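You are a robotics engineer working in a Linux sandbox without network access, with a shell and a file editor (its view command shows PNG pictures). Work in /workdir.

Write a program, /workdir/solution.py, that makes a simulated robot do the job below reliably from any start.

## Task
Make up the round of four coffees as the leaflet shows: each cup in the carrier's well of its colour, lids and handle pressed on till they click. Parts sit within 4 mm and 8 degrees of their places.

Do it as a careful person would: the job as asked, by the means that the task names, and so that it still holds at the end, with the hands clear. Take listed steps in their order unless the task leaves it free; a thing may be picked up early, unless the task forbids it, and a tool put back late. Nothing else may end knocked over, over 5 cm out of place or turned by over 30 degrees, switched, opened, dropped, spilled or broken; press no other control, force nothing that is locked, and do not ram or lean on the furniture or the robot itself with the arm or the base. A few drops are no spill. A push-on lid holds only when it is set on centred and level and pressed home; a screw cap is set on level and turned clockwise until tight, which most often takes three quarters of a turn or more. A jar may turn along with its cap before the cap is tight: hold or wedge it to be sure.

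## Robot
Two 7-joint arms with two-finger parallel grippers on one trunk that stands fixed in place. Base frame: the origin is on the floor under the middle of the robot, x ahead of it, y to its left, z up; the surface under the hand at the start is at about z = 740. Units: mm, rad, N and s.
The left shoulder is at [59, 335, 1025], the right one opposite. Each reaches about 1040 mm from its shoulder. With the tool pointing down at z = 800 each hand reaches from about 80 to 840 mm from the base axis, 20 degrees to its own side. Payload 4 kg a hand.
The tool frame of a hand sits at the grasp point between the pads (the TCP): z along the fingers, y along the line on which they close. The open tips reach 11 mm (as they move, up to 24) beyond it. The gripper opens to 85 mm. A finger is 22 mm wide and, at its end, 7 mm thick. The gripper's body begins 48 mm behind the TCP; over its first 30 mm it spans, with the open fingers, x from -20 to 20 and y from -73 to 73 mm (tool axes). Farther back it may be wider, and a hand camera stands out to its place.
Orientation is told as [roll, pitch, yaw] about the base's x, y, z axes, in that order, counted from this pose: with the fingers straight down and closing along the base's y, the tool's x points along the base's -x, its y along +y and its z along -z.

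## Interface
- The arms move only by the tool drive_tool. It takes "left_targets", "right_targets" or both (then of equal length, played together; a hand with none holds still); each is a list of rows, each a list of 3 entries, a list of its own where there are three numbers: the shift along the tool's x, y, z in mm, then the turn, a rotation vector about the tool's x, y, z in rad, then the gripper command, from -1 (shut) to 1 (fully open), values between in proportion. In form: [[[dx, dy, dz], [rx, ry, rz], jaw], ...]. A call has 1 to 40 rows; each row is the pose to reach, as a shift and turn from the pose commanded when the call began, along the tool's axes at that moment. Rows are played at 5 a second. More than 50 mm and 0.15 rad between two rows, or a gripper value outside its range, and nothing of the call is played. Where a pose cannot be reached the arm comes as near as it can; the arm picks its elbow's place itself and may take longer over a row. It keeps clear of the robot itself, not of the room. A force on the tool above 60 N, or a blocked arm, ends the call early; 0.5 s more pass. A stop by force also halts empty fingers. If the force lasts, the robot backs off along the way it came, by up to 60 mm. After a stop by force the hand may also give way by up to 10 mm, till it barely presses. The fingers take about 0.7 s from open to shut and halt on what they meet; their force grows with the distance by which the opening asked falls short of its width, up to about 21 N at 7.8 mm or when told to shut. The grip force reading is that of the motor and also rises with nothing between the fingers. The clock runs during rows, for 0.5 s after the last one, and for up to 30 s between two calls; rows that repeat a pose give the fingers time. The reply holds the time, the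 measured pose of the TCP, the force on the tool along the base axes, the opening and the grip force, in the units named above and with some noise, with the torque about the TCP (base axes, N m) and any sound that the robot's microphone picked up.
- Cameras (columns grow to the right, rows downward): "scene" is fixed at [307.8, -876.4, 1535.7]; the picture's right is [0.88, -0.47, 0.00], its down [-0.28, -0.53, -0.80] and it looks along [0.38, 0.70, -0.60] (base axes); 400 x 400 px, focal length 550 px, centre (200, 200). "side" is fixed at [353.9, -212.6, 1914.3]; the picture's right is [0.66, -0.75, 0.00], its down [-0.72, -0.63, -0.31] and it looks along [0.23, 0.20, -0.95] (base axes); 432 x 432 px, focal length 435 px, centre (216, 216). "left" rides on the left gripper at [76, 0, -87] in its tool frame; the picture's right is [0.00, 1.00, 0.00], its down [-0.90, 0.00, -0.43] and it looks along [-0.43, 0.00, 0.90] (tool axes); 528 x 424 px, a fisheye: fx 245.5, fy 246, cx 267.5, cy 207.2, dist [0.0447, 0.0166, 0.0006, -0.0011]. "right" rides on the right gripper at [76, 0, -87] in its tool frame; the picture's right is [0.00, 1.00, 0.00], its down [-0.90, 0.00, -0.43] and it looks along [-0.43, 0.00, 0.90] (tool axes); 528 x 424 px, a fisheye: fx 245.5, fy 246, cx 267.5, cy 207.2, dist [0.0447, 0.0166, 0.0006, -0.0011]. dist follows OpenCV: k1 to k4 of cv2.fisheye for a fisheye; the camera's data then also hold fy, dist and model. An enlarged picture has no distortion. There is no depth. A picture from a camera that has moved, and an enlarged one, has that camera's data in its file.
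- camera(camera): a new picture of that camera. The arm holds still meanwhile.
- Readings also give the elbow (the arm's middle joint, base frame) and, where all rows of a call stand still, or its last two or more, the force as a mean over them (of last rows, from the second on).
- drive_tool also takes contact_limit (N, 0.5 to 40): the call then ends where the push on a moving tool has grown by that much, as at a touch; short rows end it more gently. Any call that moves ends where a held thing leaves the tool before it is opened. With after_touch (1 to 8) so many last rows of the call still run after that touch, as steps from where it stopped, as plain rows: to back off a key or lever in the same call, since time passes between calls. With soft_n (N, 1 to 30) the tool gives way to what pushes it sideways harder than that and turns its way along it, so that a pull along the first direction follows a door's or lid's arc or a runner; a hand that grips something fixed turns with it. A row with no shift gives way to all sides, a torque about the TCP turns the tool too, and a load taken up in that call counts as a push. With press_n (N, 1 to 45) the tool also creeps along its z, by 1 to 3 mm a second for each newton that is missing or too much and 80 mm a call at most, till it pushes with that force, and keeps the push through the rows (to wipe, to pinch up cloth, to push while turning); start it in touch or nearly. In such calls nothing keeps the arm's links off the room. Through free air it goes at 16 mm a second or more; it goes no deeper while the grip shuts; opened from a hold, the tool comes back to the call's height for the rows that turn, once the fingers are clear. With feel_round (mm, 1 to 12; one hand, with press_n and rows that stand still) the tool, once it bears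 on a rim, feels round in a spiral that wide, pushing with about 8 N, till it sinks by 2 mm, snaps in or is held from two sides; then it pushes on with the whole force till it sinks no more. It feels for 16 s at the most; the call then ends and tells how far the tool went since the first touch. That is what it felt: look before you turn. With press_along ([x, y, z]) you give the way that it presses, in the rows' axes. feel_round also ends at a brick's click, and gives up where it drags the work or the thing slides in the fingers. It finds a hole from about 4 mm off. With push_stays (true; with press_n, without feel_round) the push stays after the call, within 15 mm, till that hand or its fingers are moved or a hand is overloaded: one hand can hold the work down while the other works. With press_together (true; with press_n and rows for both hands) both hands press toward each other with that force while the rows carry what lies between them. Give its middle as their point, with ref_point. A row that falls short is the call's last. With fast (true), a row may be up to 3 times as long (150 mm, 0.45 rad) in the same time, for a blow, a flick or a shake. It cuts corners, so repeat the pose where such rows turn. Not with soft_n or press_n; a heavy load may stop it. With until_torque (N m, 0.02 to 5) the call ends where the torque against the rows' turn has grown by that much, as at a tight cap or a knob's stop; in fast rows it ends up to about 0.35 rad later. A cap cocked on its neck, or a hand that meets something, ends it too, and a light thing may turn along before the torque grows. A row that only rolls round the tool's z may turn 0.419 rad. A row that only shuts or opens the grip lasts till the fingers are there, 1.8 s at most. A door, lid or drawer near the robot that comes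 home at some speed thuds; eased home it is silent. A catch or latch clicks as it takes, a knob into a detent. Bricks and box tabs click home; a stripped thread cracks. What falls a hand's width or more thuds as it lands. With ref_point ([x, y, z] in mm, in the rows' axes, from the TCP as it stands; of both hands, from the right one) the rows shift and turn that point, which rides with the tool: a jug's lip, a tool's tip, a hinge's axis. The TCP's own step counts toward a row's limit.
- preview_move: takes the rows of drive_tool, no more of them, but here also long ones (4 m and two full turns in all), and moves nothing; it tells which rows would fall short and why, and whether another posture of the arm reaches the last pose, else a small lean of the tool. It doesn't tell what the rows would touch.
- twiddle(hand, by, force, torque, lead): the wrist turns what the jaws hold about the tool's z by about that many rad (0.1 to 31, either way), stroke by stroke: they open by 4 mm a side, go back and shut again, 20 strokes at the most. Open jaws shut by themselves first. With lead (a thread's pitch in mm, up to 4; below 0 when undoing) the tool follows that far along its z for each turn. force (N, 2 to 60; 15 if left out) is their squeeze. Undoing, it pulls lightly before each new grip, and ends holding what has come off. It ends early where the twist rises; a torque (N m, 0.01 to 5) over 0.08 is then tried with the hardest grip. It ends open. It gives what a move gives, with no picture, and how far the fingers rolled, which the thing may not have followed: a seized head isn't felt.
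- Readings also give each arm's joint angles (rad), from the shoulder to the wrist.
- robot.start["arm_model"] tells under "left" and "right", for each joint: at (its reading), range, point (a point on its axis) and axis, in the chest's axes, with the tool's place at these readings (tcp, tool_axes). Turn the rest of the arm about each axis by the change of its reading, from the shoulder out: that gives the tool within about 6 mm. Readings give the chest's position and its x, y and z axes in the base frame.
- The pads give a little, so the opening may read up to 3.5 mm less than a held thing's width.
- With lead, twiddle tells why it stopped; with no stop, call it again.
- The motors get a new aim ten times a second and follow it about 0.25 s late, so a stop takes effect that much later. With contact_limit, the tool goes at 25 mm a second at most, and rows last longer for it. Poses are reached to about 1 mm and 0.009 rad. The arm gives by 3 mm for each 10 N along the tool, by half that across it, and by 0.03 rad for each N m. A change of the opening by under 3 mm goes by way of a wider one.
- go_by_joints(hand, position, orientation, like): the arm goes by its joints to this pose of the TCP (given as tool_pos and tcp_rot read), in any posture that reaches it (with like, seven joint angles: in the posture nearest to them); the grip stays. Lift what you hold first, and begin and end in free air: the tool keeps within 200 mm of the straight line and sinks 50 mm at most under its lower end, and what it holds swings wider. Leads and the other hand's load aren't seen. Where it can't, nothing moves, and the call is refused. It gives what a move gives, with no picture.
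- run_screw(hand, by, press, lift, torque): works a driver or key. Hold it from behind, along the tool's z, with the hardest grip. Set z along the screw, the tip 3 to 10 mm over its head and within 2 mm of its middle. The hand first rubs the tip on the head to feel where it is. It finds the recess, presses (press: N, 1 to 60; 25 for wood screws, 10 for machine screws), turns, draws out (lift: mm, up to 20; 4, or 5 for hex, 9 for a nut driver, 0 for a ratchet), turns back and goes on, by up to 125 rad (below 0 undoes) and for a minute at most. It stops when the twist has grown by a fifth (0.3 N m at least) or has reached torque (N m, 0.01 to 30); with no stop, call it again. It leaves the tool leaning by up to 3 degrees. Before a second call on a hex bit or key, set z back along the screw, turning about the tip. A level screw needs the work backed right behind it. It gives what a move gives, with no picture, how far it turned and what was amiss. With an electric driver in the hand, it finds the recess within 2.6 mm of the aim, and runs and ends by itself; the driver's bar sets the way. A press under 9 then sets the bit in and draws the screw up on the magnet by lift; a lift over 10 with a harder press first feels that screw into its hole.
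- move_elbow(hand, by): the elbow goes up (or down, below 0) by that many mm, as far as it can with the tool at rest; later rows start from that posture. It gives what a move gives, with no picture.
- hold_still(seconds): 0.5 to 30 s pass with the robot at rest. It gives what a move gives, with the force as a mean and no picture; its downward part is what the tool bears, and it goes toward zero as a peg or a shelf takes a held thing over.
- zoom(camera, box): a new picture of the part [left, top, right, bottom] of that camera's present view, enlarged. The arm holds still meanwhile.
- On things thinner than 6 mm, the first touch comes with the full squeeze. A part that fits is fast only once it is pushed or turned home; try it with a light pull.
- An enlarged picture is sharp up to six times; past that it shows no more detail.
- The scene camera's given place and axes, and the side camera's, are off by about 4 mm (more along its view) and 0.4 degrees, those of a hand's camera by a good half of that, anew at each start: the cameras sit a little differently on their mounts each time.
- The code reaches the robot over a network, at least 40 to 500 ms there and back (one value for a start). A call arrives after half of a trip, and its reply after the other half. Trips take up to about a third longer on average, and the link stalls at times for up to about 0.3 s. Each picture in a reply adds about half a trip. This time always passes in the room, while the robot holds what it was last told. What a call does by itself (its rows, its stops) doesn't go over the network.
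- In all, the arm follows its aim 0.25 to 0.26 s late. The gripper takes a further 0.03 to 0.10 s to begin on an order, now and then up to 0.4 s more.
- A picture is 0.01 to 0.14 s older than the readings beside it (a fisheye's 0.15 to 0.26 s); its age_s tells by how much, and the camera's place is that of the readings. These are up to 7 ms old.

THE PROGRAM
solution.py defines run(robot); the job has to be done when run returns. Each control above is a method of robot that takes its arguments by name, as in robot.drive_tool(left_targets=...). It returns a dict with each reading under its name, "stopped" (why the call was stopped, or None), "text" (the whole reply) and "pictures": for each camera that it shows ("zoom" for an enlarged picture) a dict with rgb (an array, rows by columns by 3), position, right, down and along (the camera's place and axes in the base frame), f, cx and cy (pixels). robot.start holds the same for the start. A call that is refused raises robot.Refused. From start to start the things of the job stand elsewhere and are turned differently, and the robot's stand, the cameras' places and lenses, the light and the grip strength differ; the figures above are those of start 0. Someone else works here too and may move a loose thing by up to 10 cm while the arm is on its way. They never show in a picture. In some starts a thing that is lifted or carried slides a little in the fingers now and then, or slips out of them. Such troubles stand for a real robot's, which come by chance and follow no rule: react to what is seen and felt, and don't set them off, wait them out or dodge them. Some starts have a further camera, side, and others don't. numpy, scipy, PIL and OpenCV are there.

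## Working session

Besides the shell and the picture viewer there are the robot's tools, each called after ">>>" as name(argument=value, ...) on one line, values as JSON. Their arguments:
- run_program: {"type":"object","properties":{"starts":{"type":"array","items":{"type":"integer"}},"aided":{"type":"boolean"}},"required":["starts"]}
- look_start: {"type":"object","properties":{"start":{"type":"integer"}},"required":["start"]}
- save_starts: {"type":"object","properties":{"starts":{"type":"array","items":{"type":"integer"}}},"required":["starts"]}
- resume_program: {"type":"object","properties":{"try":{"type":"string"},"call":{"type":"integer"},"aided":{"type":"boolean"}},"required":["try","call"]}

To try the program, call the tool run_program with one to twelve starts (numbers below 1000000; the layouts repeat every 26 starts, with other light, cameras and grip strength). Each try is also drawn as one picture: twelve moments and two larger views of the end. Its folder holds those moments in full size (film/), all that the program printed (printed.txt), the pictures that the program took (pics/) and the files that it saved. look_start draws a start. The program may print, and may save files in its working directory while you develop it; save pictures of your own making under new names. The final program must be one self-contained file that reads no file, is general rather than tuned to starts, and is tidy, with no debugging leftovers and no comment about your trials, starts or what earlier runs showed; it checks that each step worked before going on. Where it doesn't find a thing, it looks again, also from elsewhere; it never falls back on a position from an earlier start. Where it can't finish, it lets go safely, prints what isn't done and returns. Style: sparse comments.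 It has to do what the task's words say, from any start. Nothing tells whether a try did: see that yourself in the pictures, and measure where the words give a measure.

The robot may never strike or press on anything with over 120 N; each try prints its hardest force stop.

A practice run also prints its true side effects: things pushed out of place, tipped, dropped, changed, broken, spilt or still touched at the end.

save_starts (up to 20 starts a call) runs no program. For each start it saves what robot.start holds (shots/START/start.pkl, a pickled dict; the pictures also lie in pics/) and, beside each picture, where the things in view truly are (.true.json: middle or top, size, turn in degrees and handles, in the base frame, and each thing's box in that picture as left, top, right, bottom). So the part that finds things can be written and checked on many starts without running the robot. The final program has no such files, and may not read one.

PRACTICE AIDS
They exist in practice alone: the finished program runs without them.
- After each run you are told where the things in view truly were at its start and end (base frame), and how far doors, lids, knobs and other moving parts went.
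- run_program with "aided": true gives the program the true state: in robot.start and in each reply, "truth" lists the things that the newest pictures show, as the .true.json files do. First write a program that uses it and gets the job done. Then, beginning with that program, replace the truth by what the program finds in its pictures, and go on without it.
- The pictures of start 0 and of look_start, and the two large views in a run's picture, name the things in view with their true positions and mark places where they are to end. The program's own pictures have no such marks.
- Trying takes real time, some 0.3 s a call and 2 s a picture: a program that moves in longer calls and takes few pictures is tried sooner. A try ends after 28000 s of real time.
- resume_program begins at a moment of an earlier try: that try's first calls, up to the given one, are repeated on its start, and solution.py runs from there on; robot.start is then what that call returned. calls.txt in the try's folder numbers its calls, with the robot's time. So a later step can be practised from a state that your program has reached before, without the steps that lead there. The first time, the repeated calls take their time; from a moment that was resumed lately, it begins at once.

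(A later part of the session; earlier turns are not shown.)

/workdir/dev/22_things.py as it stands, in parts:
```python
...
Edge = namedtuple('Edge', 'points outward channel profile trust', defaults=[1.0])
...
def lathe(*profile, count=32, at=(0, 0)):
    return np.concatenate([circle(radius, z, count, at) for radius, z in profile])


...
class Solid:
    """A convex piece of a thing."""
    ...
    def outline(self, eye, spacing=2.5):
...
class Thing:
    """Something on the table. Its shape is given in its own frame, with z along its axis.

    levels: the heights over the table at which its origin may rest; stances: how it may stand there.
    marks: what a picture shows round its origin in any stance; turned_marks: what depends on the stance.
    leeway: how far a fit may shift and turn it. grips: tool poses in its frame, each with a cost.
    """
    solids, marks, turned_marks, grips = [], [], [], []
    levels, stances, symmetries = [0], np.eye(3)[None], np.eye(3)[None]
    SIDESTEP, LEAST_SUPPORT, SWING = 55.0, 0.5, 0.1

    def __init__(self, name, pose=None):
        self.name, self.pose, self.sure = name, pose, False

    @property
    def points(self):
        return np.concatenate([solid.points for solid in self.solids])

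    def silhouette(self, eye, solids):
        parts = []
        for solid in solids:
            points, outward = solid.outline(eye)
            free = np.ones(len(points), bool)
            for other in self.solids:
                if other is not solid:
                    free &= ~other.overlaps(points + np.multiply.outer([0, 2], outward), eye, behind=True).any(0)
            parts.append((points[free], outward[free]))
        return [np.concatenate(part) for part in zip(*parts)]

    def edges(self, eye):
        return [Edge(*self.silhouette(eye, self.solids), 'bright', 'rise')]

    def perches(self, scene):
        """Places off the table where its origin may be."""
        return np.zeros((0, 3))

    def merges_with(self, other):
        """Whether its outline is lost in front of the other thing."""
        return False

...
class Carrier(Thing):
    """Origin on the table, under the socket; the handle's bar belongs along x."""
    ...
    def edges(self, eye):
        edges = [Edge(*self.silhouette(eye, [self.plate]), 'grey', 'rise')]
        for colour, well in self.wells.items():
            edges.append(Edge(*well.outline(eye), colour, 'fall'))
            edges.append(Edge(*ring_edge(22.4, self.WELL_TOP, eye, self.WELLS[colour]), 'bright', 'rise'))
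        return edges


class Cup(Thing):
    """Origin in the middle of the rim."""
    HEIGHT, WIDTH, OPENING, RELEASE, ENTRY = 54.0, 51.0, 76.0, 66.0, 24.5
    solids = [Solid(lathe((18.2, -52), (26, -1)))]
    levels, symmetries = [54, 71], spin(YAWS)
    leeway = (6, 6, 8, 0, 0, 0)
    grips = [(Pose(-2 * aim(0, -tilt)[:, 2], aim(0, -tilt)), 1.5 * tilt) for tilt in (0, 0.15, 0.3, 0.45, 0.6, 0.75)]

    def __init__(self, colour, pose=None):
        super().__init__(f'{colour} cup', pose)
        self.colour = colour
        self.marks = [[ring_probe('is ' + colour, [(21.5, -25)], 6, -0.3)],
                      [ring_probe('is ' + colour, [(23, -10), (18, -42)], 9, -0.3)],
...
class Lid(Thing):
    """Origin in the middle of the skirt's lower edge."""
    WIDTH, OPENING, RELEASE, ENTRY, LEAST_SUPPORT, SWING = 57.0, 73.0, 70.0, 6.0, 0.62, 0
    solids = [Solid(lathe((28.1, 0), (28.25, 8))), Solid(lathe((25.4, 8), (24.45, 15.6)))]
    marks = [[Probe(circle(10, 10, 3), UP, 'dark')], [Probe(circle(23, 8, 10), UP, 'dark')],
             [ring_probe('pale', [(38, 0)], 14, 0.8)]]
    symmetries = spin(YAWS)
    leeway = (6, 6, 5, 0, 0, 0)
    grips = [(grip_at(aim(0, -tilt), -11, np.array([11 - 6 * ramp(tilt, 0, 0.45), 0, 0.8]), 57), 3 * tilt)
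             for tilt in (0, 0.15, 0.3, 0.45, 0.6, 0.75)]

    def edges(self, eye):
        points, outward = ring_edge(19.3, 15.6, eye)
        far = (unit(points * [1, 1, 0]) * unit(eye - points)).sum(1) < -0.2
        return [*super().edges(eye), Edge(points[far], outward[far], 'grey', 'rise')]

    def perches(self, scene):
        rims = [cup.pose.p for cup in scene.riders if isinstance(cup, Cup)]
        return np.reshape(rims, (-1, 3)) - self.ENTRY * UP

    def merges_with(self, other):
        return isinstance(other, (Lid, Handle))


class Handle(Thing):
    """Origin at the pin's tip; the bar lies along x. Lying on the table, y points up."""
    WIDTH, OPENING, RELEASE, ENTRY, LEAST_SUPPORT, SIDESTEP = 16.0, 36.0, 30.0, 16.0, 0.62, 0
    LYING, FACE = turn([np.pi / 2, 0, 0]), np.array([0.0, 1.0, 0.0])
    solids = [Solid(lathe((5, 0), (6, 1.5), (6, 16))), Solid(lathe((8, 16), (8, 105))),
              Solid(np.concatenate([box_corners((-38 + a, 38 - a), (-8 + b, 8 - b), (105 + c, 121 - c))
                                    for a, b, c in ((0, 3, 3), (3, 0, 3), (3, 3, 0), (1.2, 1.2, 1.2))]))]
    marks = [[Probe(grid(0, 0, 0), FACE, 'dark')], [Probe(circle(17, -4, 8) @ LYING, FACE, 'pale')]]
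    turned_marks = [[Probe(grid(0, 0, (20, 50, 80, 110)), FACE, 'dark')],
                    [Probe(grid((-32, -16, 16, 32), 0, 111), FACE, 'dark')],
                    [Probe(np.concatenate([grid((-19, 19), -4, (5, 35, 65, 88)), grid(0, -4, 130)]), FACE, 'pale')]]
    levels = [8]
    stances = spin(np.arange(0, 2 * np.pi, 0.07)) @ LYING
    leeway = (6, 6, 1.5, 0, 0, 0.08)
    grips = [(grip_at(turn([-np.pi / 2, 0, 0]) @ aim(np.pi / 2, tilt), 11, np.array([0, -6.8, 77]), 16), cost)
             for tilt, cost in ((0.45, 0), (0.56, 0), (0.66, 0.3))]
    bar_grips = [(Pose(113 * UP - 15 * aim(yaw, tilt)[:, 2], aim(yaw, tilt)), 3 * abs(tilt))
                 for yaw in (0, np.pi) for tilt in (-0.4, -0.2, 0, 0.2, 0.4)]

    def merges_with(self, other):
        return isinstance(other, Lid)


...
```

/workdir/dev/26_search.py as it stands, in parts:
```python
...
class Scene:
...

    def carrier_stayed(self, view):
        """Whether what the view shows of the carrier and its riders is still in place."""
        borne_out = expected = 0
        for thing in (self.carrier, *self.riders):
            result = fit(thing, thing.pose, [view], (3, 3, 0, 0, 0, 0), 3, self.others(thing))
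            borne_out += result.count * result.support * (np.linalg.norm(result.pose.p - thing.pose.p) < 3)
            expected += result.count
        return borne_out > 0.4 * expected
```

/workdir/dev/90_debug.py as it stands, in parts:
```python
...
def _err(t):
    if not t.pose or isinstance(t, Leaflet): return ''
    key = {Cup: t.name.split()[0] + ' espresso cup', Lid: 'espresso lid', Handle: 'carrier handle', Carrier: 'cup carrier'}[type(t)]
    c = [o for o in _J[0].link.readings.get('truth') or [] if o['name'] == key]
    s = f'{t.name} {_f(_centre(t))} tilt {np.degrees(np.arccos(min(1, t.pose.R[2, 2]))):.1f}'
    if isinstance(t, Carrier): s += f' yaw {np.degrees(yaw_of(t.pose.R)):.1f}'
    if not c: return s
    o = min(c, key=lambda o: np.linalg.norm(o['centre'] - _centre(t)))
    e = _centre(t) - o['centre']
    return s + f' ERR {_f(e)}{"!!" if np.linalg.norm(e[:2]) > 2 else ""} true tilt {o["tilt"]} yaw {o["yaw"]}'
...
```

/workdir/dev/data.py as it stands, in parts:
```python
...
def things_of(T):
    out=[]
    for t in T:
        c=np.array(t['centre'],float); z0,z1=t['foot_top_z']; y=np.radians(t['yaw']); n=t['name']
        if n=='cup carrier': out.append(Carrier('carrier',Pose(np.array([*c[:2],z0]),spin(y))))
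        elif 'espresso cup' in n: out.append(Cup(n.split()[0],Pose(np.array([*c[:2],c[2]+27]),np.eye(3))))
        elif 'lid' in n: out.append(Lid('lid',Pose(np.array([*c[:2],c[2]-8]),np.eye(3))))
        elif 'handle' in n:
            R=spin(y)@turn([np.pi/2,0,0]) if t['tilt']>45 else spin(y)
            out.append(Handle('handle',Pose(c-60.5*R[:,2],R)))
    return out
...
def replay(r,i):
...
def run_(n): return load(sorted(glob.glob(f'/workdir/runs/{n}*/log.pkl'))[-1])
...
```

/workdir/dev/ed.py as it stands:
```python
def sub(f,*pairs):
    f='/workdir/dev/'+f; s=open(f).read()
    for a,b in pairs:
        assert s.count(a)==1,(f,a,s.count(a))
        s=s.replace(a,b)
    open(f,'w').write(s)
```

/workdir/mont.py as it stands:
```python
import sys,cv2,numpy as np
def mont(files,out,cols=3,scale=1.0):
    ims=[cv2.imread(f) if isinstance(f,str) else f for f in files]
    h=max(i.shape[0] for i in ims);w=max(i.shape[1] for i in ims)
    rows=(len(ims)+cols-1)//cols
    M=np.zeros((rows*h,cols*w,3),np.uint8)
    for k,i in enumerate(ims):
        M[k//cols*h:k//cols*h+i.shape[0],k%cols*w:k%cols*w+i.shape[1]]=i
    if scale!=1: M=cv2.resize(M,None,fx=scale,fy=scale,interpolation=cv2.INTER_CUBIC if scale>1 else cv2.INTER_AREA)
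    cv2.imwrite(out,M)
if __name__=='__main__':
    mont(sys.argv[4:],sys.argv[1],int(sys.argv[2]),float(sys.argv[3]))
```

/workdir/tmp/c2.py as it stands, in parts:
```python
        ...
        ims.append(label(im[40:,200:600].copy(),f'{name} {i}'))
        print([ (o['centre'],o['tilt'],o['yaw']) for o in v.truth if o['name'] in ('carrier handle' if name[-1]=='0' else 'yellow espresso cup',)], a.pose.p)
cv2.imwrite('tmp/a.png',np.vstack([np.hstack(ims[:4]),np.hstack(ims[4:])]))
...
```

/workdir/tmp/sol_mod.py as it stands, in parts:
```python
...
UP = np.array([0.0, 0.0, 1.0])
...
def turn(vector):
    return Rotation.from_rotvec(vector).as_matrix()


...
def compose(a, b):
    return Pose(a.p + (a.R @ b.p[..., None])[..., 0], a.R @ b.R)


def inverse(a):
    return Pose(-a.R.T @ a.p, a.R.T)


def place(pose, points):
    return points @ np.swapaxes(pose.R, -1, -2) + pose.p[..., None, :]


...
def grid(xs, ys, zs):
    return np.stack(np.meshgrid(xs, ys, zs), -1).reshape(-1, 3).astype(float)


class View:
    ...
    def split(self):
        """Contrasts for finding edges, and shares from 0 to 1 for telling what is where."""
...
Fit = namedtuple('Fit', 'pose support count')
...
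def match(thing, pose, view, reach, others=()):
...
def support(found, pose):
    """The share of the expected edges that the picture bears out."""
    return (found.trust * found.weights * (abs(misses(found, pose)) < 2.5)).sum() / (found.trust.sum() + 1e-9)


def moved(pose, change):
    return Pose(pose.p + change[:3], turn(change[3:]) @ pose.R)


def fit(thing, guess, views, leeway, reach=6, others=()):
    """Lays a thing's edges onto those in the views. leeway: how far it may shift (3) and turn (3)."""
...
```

View /workdir/tmp/a.png

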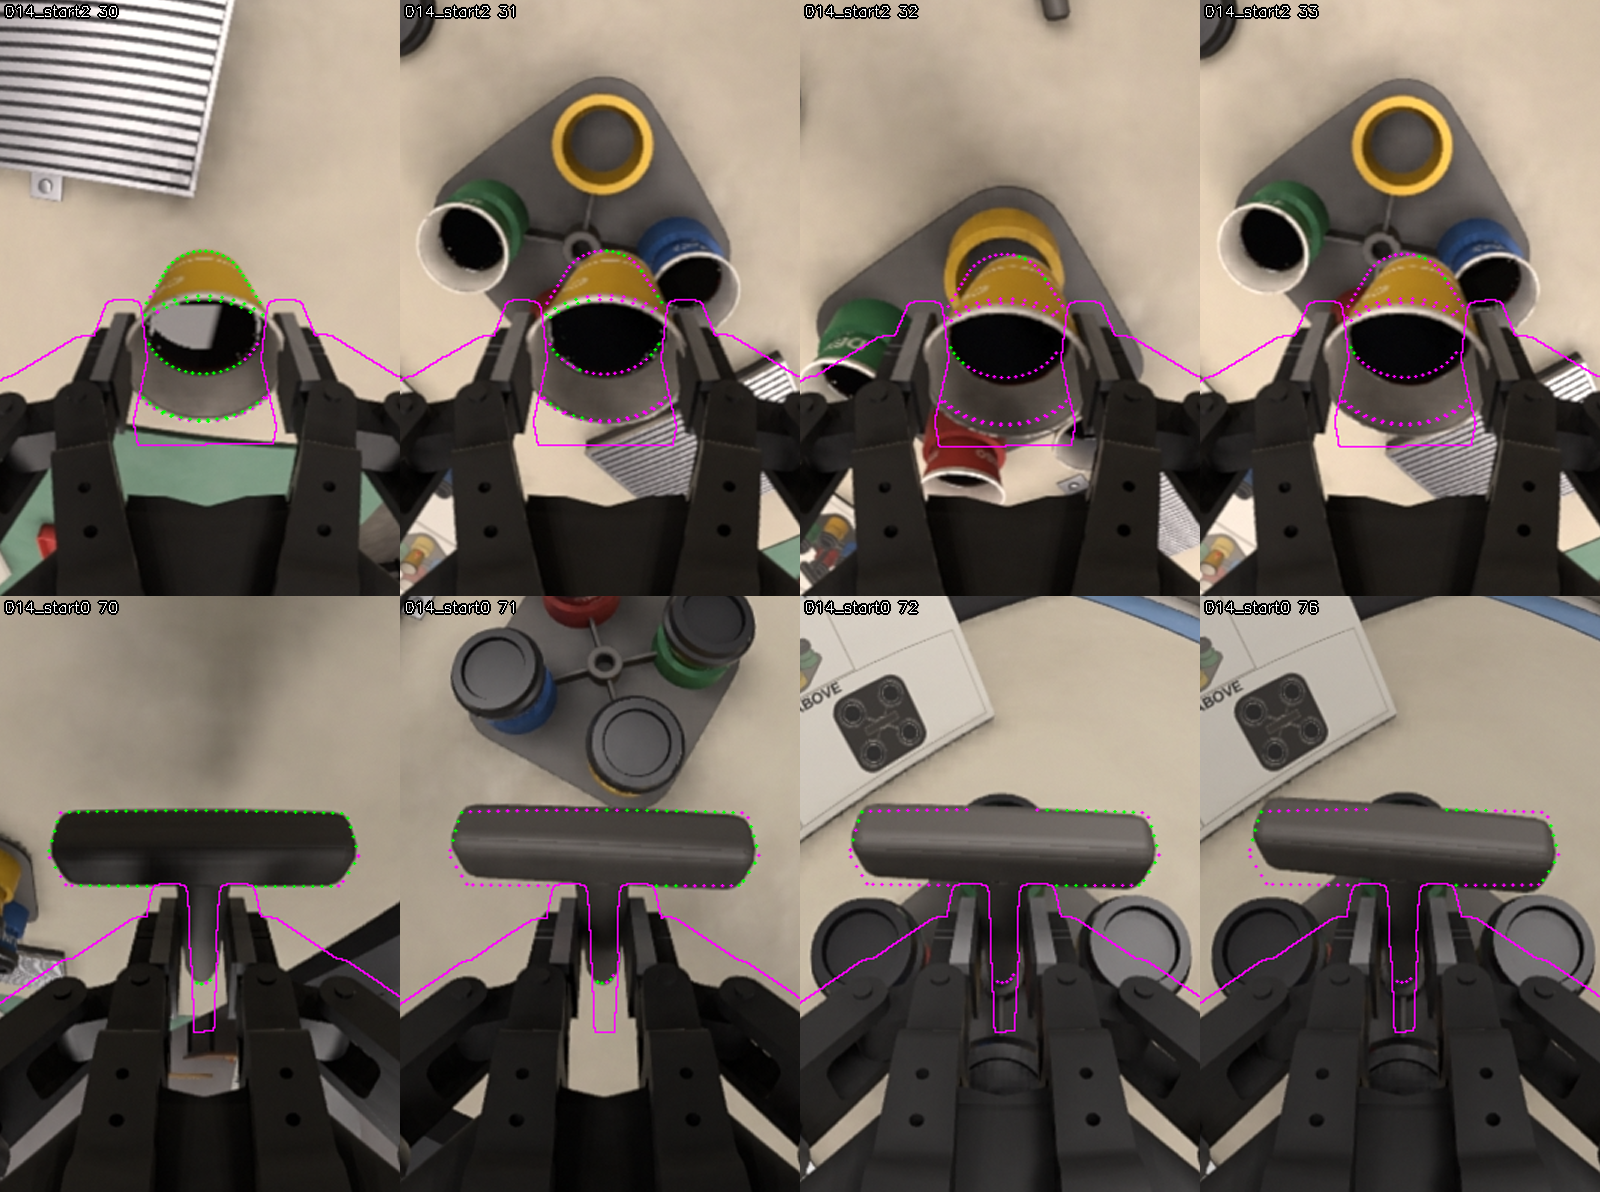

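```bash
cd /workdir && export PYTHONPATH=dev:$PYTHONPATH OMP_NUM_THREADS=1 OPENBLAS_NUM_THREADS=1 && python3 - <<'E'
from ed import sub
sub('22_things.py',
("""    leeway: how far a fit may shift and turn it. grips: tool poses in its frame, each with a cost.
""","""    leeway: how far a fit may shift and turn it. grips: tool poses in its frame, each with a cost.
    PLAY: how far it usually swings between the pads, leans toward one of them and rolls about its axis.
"""),
("SIDESTEP, LEAST_SUPPORT, SWING = 55.0, 0.5, 0.1","SIDESTEP, LEAST_SUPPORT = 55.0, 0.5"),
("""    solids = [Solid(lathe((18.2, -52), (26, -1)))]
""","""    PLAY = (0.1, 0.03, 0)
    solids = [Solid(lathe((18.2, -52), (26, -1)))]
"""),
("""    WIDTH, OPENING, RELEASE, ENTRY, LEAST_SUPPORT, SWING = 57.0, 73.0, 70.0, 6.0, 0.62, 0
""","""    WIDTH, OPENING, RELEASE, ENTRY, LEAST_SUPPORT = 57.0, 73.0, 70.0, 6.0, 0.62
    PLAY = (0, 0, 0)
"""),
("""    LYING, FACE = turn(""","""    PLAY = (0.04, 0, 0.08)
    LYING, FACE = turn("""),
("""    def merges_with(self, other):
        return isinstance(other, Lid)
""","""    def edges(self, eye):
        return [Edge(*self.silhouette(eye, self.solids[:1], 1.0), 'bright', 'rise'),
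                Edge(*self.silhouette(eye, self.solids[1:]), 'bright', 'rise')]

    def perches(self, scene):
        return place(scene.carrier.pose, Carrier.SOCKET_FLOOR * UP[None]) if self in scene.riders else super().perches(scene)

    def merges_with(self, other):
        return isinstance(other, Lid)
"""),
("""    def silhouette(self, eye, solids):
        parts = []
        for solid in solids:
            points, outward = solid.outline(eye)""","""    def silhouette(self, eye, solids, spacing=2.5):
        parts = []
        for solid in solids:
            points, outward = solid.outline(eye, spacing)"""),
)
sub('26_search.py',
("""    def carrier_stayed(self, view):""","""    def measure_load(self, arm, view):
        \"\"\"Measures how the load lies in the fingers; it may have slid or turned between the pads.\"\"\"
        thing, tool = arm.load, arm.pose
        pose, others = compose(tool, arm.hold), self.others(thing)
        x, y, z = tool.R.T
        shifts = np.pad([4 * x, 0.6 * y, 4 * z], ((0, 0), (0, 3)))
        turns = np.array([[*np.cross(y, pose.p - tool.p - 15 * z), *y],
                          [0, 0, 0, *np.cross(y, pose.R[:, 2])], [0, 0, 0, *pose.R[:, 2]]])
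        best = Fit(pose, support(match(thing, pose, view, 1.5, others), pose), 0)
        near = fit(thing, pose, [view], np.vstack([shifts, np.c_[list(thing.PLAY)] * turns]), 5, others)
        if near.count > 15 and near.support > max(0.55, min(best.support + 0.12, 0.8)):
            best = near
        if near.count > 15 and best.support < 0.7:
            freedoms = np.vstack([shifts, np.c_[list(np.maximum(thing.PLAY, (0.1, 0.05, 0)))] * turns])
            far = max((fit(thing, moved(pose, start @ freedoms[[0, 2, 3]]), [view], freedoms, 6, others)
                       for start in grid(*[(0, -1.7, 1.7)] * 3)), key=lambda result: result.support * result.count ** 0.3)
            if far.count > 15 and far.support > max(0.65, best.support + 0.15):
                best = far
        thing.pose, arm.hold = best.pose, compose(inverse(tool), best.pose)
        return best

    def carrier_stayed(self, view):"""))
E
cat > tmp/c3.py <<'E'
from data import *
import time
def cen(t,pose): return pose.p+{Cup:-27,Lid:8,Handle:60.5}[type(t)]*pose.R[:,2]
for name in sys.argv[1:]:
    r=run_(name)
    for i,l in enumerate(r.log):
        if l['arms'][l['cam']][1] is None: continue
        sc,a,v=replay(r,i); t=a.load; p0=t.pose
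        s0=support(match(t,p0,v,1.5,sc.others(t)),p0)
        t0=time.time(); b=sc.measure_load(a,v); dt=time.time()-t0
        key={Cup: t.name.split()[0] + ' espresso cup', Lid: 'espresso lid', Handle: 'carrier handle'}[type(t)]
        c=[o for o in v.truth if o['name']==key]
        if not c: continue
        o=min(c,key=lambda o:np.linalg.norm(o['centre']-cen(t,p0)))
        e0=cen(t,p0)-o['centre']; e=cen(t,b.pose)-o['centre']; tl=np.degrees(np.arccos(min(1,b.pose.R[2,2])))
        if dt>0.5 or np.abs(e).max()>1.6 or abs(tl-o['tilt'])>2 or isinstance(t,Handle):
            print(name,i,t.name,f'{s0:.2f}->{b.support:.2f}/{b.count}',e0.round(1),e.round(1),f'tilt {tl:.1f} {o["tilt"]} {dt:.1f}s')
E
python3 tmp/c3.py 014_start0 014_start2 014_start5 014_start12
```

```text
014_start0 14 red cup 0.51->0.51/0 [ 0.5 -0.4  0.1] [ 0.5 -0.4  0.1] tilt 0.1 0 1.9s
014_start0 21 green cup 0.67->0.67/0 [ 0.2 -0.3 -1. ] [ 0.2 -0.3 -1. ] tilt 0.1 0 1.9s
014_start0 22 green cup 0.69->0.69/0 [ 0.5 -0.4 -0.1] [ 0.5 -0.4 -0.1] tilt 0.1 0 1.6s
014_start0 38 yellow cup 0.69->0.69/0 [ 0.1 -0.7  0.6] [ 0.1 -0.7  0.6] tilt 0.2 0 2.2s
014_start0 48 lid 0.68->0.68/0 [0.2 0.2 0.1] [0.2 0.2 0.1] tilt 0.1 0 1.3s
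014_start0 61 lid 0.66->0.66/0 [-0.5 -0.1  0.9] [-0.5 -0.1  0.9] tilt 0.3 1 1.3s
014_start0 70 handle 0.90->0.95/77 [-0.8  1.4 -0. ] [-0.8  1.5 -0.5] tilt 89.8 90 0.1s
014_start0 71 handle 0.44->0.92/80 [-0.6 -0.  -1.8] [-0.7  0.2 -1.8] tilt 44.0 44 0.1s
014_start0 72 handle 0.33->0.88/73 [ 0.5 -0.6 -2.2] [ 0.1  0.6 -1.9] tilt 2.0 1 0.1s
014_start0 73 handle 0.38->0.93/79 [-0.6 -0.8 -1.8] [-0.8 -0.6 -1.7] tilt 44.7 45 0.0s
014_start0 74 handle 0.35->0.84/74 [ 0.4 -0.8 -2.2] [-0.1  0.4 -1.8] tilt 1.9 1 0.0s
014_start0 75 handle 0.32->0.91/82 [-0.9 -0.2 -2. ] [-1.2  0.1 -1.7] tilt 44.8 45 0.0s
014_start0 76 handle 0.23->0.80/74 [ 0.6 -0.3 -1.6] [ 0.1  0.9 -1.4] tilt 2.9 2 0.0s
014_start0 77 handle 0.26->0.94/81 [-0.6 -0.5 -1.9] [-0.8 -0.1 -1.8] tilt 45.1 45 0.0s
014_start0 78 handle 0.23->0.80/76 [ 1.1 -0.4 -2. ] [ 0.8  0.6 -1.7] tilt 2.3 2 0.1s
014_start0 79 handle 0.22->0.91/81 [-0.5  0.1 -1.8] [-0.6  0.3 -1.5] tilt 45.2 46 0.1s
014_start0 80 handle 0.23->0.73/75 [ 0.7 -0.6 -1.9] [ 0.3  0.4 -1.3] tilt 2.7 2 0.1s
014_start0 81 handle 0.21->0.82/82 [-1.3 -0.5 -1.3] [-1.1 -0.4 -0.3] tilt 45.0 46 0.1s
014_start0 82 handle 0.22->0.73/78 [ 0.5 -0.8 -2.6] [ 0.3  0.2 -1.9] tilt 2.3 2 0.1s
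014_start0 83 handle 0.22->0.92/81 [-0.4 -0.2 -1.4] [-0.5  0.1 -1. ] tilt 45.3 46 0.1s
014_start0 84 handle 0.21->0.72/77 [ 0.2 -0.  -2. ] [-0.5  1.4 -1.3] tilt 3.1 2 0.1s
014_start0 85 handle 0.20->0.92/78 [-0.5 -0.7 -0.9] [-0.9 -0.3 -0.6] tilt 46.0 46 0.1s
014_start0 86 handle 0.24->0.75/75 [ 0.1 -0.6 -1.2] [ 0.   0.6 -0.8] tilt 3.7 3 0.1s
014_start5 10 red cup 0.69->0.69/0 [0.2 0.2 0.5] [0.2 0.2 0.5] tilt 0.3 0 1.4s
014_start5 21 blue cup 0.69->0.69/0 [-0.4  1.1 -0.6] [-0.4  1.1 -0.6] tilt 0.0 0 1.9s
014_start5 23 blue cup 0.65->0.65/0 [-0.2 -0.   1. ] [-0.2 -0.   1. ] tilt 0.5 0 1.4s
014_start5 29 yellow cup 0.90->0.91/89 [ 0.4 -0.4  1.1] [ 0.5 -0.6  1.9] tilt 0.4 0 0.1s
014_start5 31 yellow cup 0.78->0.86/72 [-0.1 -0.3 -0.1] [-1.   1.  -1.6] tilt 1.7 0 0.1s
014_start12 32 yellow cup 0.68->0.68/0 [-0.6 -1.   0.3] [-0.6 -1.   0.3] tilt 0.5 1 1.4s
014_start12 33 yellow cup 0.63->0.63/0 [-0.1 -1.1  0.6] [-0.1 -1.1  0.6] tilt 0.5 1 1.1s
```

```bash
cd /workdir && export PYTHONPATH=dev:$PYTHONPATH OMP_NUM_THREADS=1 OPENBLAS_NUM_THREADS=1 && sed -i 's/if dt>0.5 or/if s0<0.6 or dt>0.5 or/' tmp/c3.py && python3 tmp/c3.py 014_start2; ls runs/014_start2; cat runs/014_start2/printed.txt | tail -20
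```

```text
014_start2 7 red cup 0.28->0.93/93 [-0.2  0.6 -1.3] [-1.1  0.4  0. ] tilt 1.8 2 0.1s
014_start2 9 red cup 0.57->0.82/76 [-0.3  0.4  0.4] [-0.4 -0.2 -1.3] tilt 1.4 2 0.1s
014_start2 31 yellow cup 0.28->0.85/101 [ 1.2 -0.3 -2.1] [-0.3  0.9 -1. ] tilt 4.5 5 0.1s
014_start2 32 yellow cup 0.06->0.80/99 [ 2.5 -0.4 -7.3] [ 0.1  0.2 -1.3] tilt 5.6 6 0.1s
014_start2 33 yellow cup 0.05->0.83/99 [ 2.1 -0.4 -7.3] [-0.3 -0.2 -0.6] tilt 5.5 6 0.0s
014_start2 34 yellow cup 0.05->0.78/99 [ 2.3 -0.  -6.9] [-0.1  0.6 -0.8] tilt 5.7 6 0.1s
014_start2 35 yellow cup 0.06->0.85/99 [ 2.2 -0.2 -6.7] [-0.1  0.3 -0.1] tilt 5.7 6 0.1s
014_start2 36 yellow cup 0.06->0.79/99 [ 2.5 -0.7 -7. ] [ 0.1 -0.  -0.7] tilt 5.8 6 0.0s
014_start2 37 yellow cup 0.05->0.83/99 [ 3.  -0.4 -6.7] [ 0.6 -0.   0.1] tilt 5.7 6 0.1s
014_start2 38 yellow cup 0.04->0.78/99 [ 2.6  0.  -6.9] [ 0.2  0.8 -0.8] tilt 5.7 6 0.0s
014_start2 39 yellow cup 0.05->0.82/99 [ 2.9 -0.4 -6.6] [ 0.4 -0.2 -0. ] tilt 5.7 6 0.0s
014_start2 40 yellow cup 0.07->0.74/99 [ 2.2  0.1 -7.1] [-0.4  0.6 -0.9] tilt 5.9 6 0.1s
014_start2 41 yellow cup 0.05->0.83/99 [ 2.4 -0.3 -7.1] [-0.1  0.1 -0.2] tilt 5.7 6 0.1s
014_start2 42 yellow cup 0.04->0.80/99 [ 2.1 -0.5 -6.8] [-0.3  0.3 -0.6] tilt 5.8 6 0.1s
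014_start2 43 yellow cup 0.05->0.85/98 [ 2.3 -0.3 -6.6] [-0.2  0.1  0.2] tilt 5.3 6 0.1s
014_start2 44 yellow cup 0.04->0.80/99 [ 3.1 -0.2 -7.1] [ 0.5  0.5 -0.9] tilt 5.5 6 0.1s
014_start2 45 yellow cup 0.05->0.82/99 [ 2.1 -0.9 -7. ] [-0.3 -0.7 -0.3] tilt 6.1 6 0.1s
014_start2 46 yellow cup 0.05->0.76/99 [ 2.8 -0.5 -6.7] [ 0.4  0.1 -0.5] tilt 6.2 6 0.1s
calls.txt
film
film.png
log.pkl
pics
printed.txt
solution.py
trace.txt
Trying again: the yellow cup did not go into its well.
Trying again: the yellow cup did not go into its well.
Trying again: the yellow cup did not go into its well.
Trying again: the yellow cup did not go into its well.
Trying again: the yellow cup did not go into its well.
Trying again: the yellow cup did not go into its well.
Trying again: the yellow cup did not go into its well.
Trying again: the yellow cup did not go into its well.
Not done: too many tries.
```

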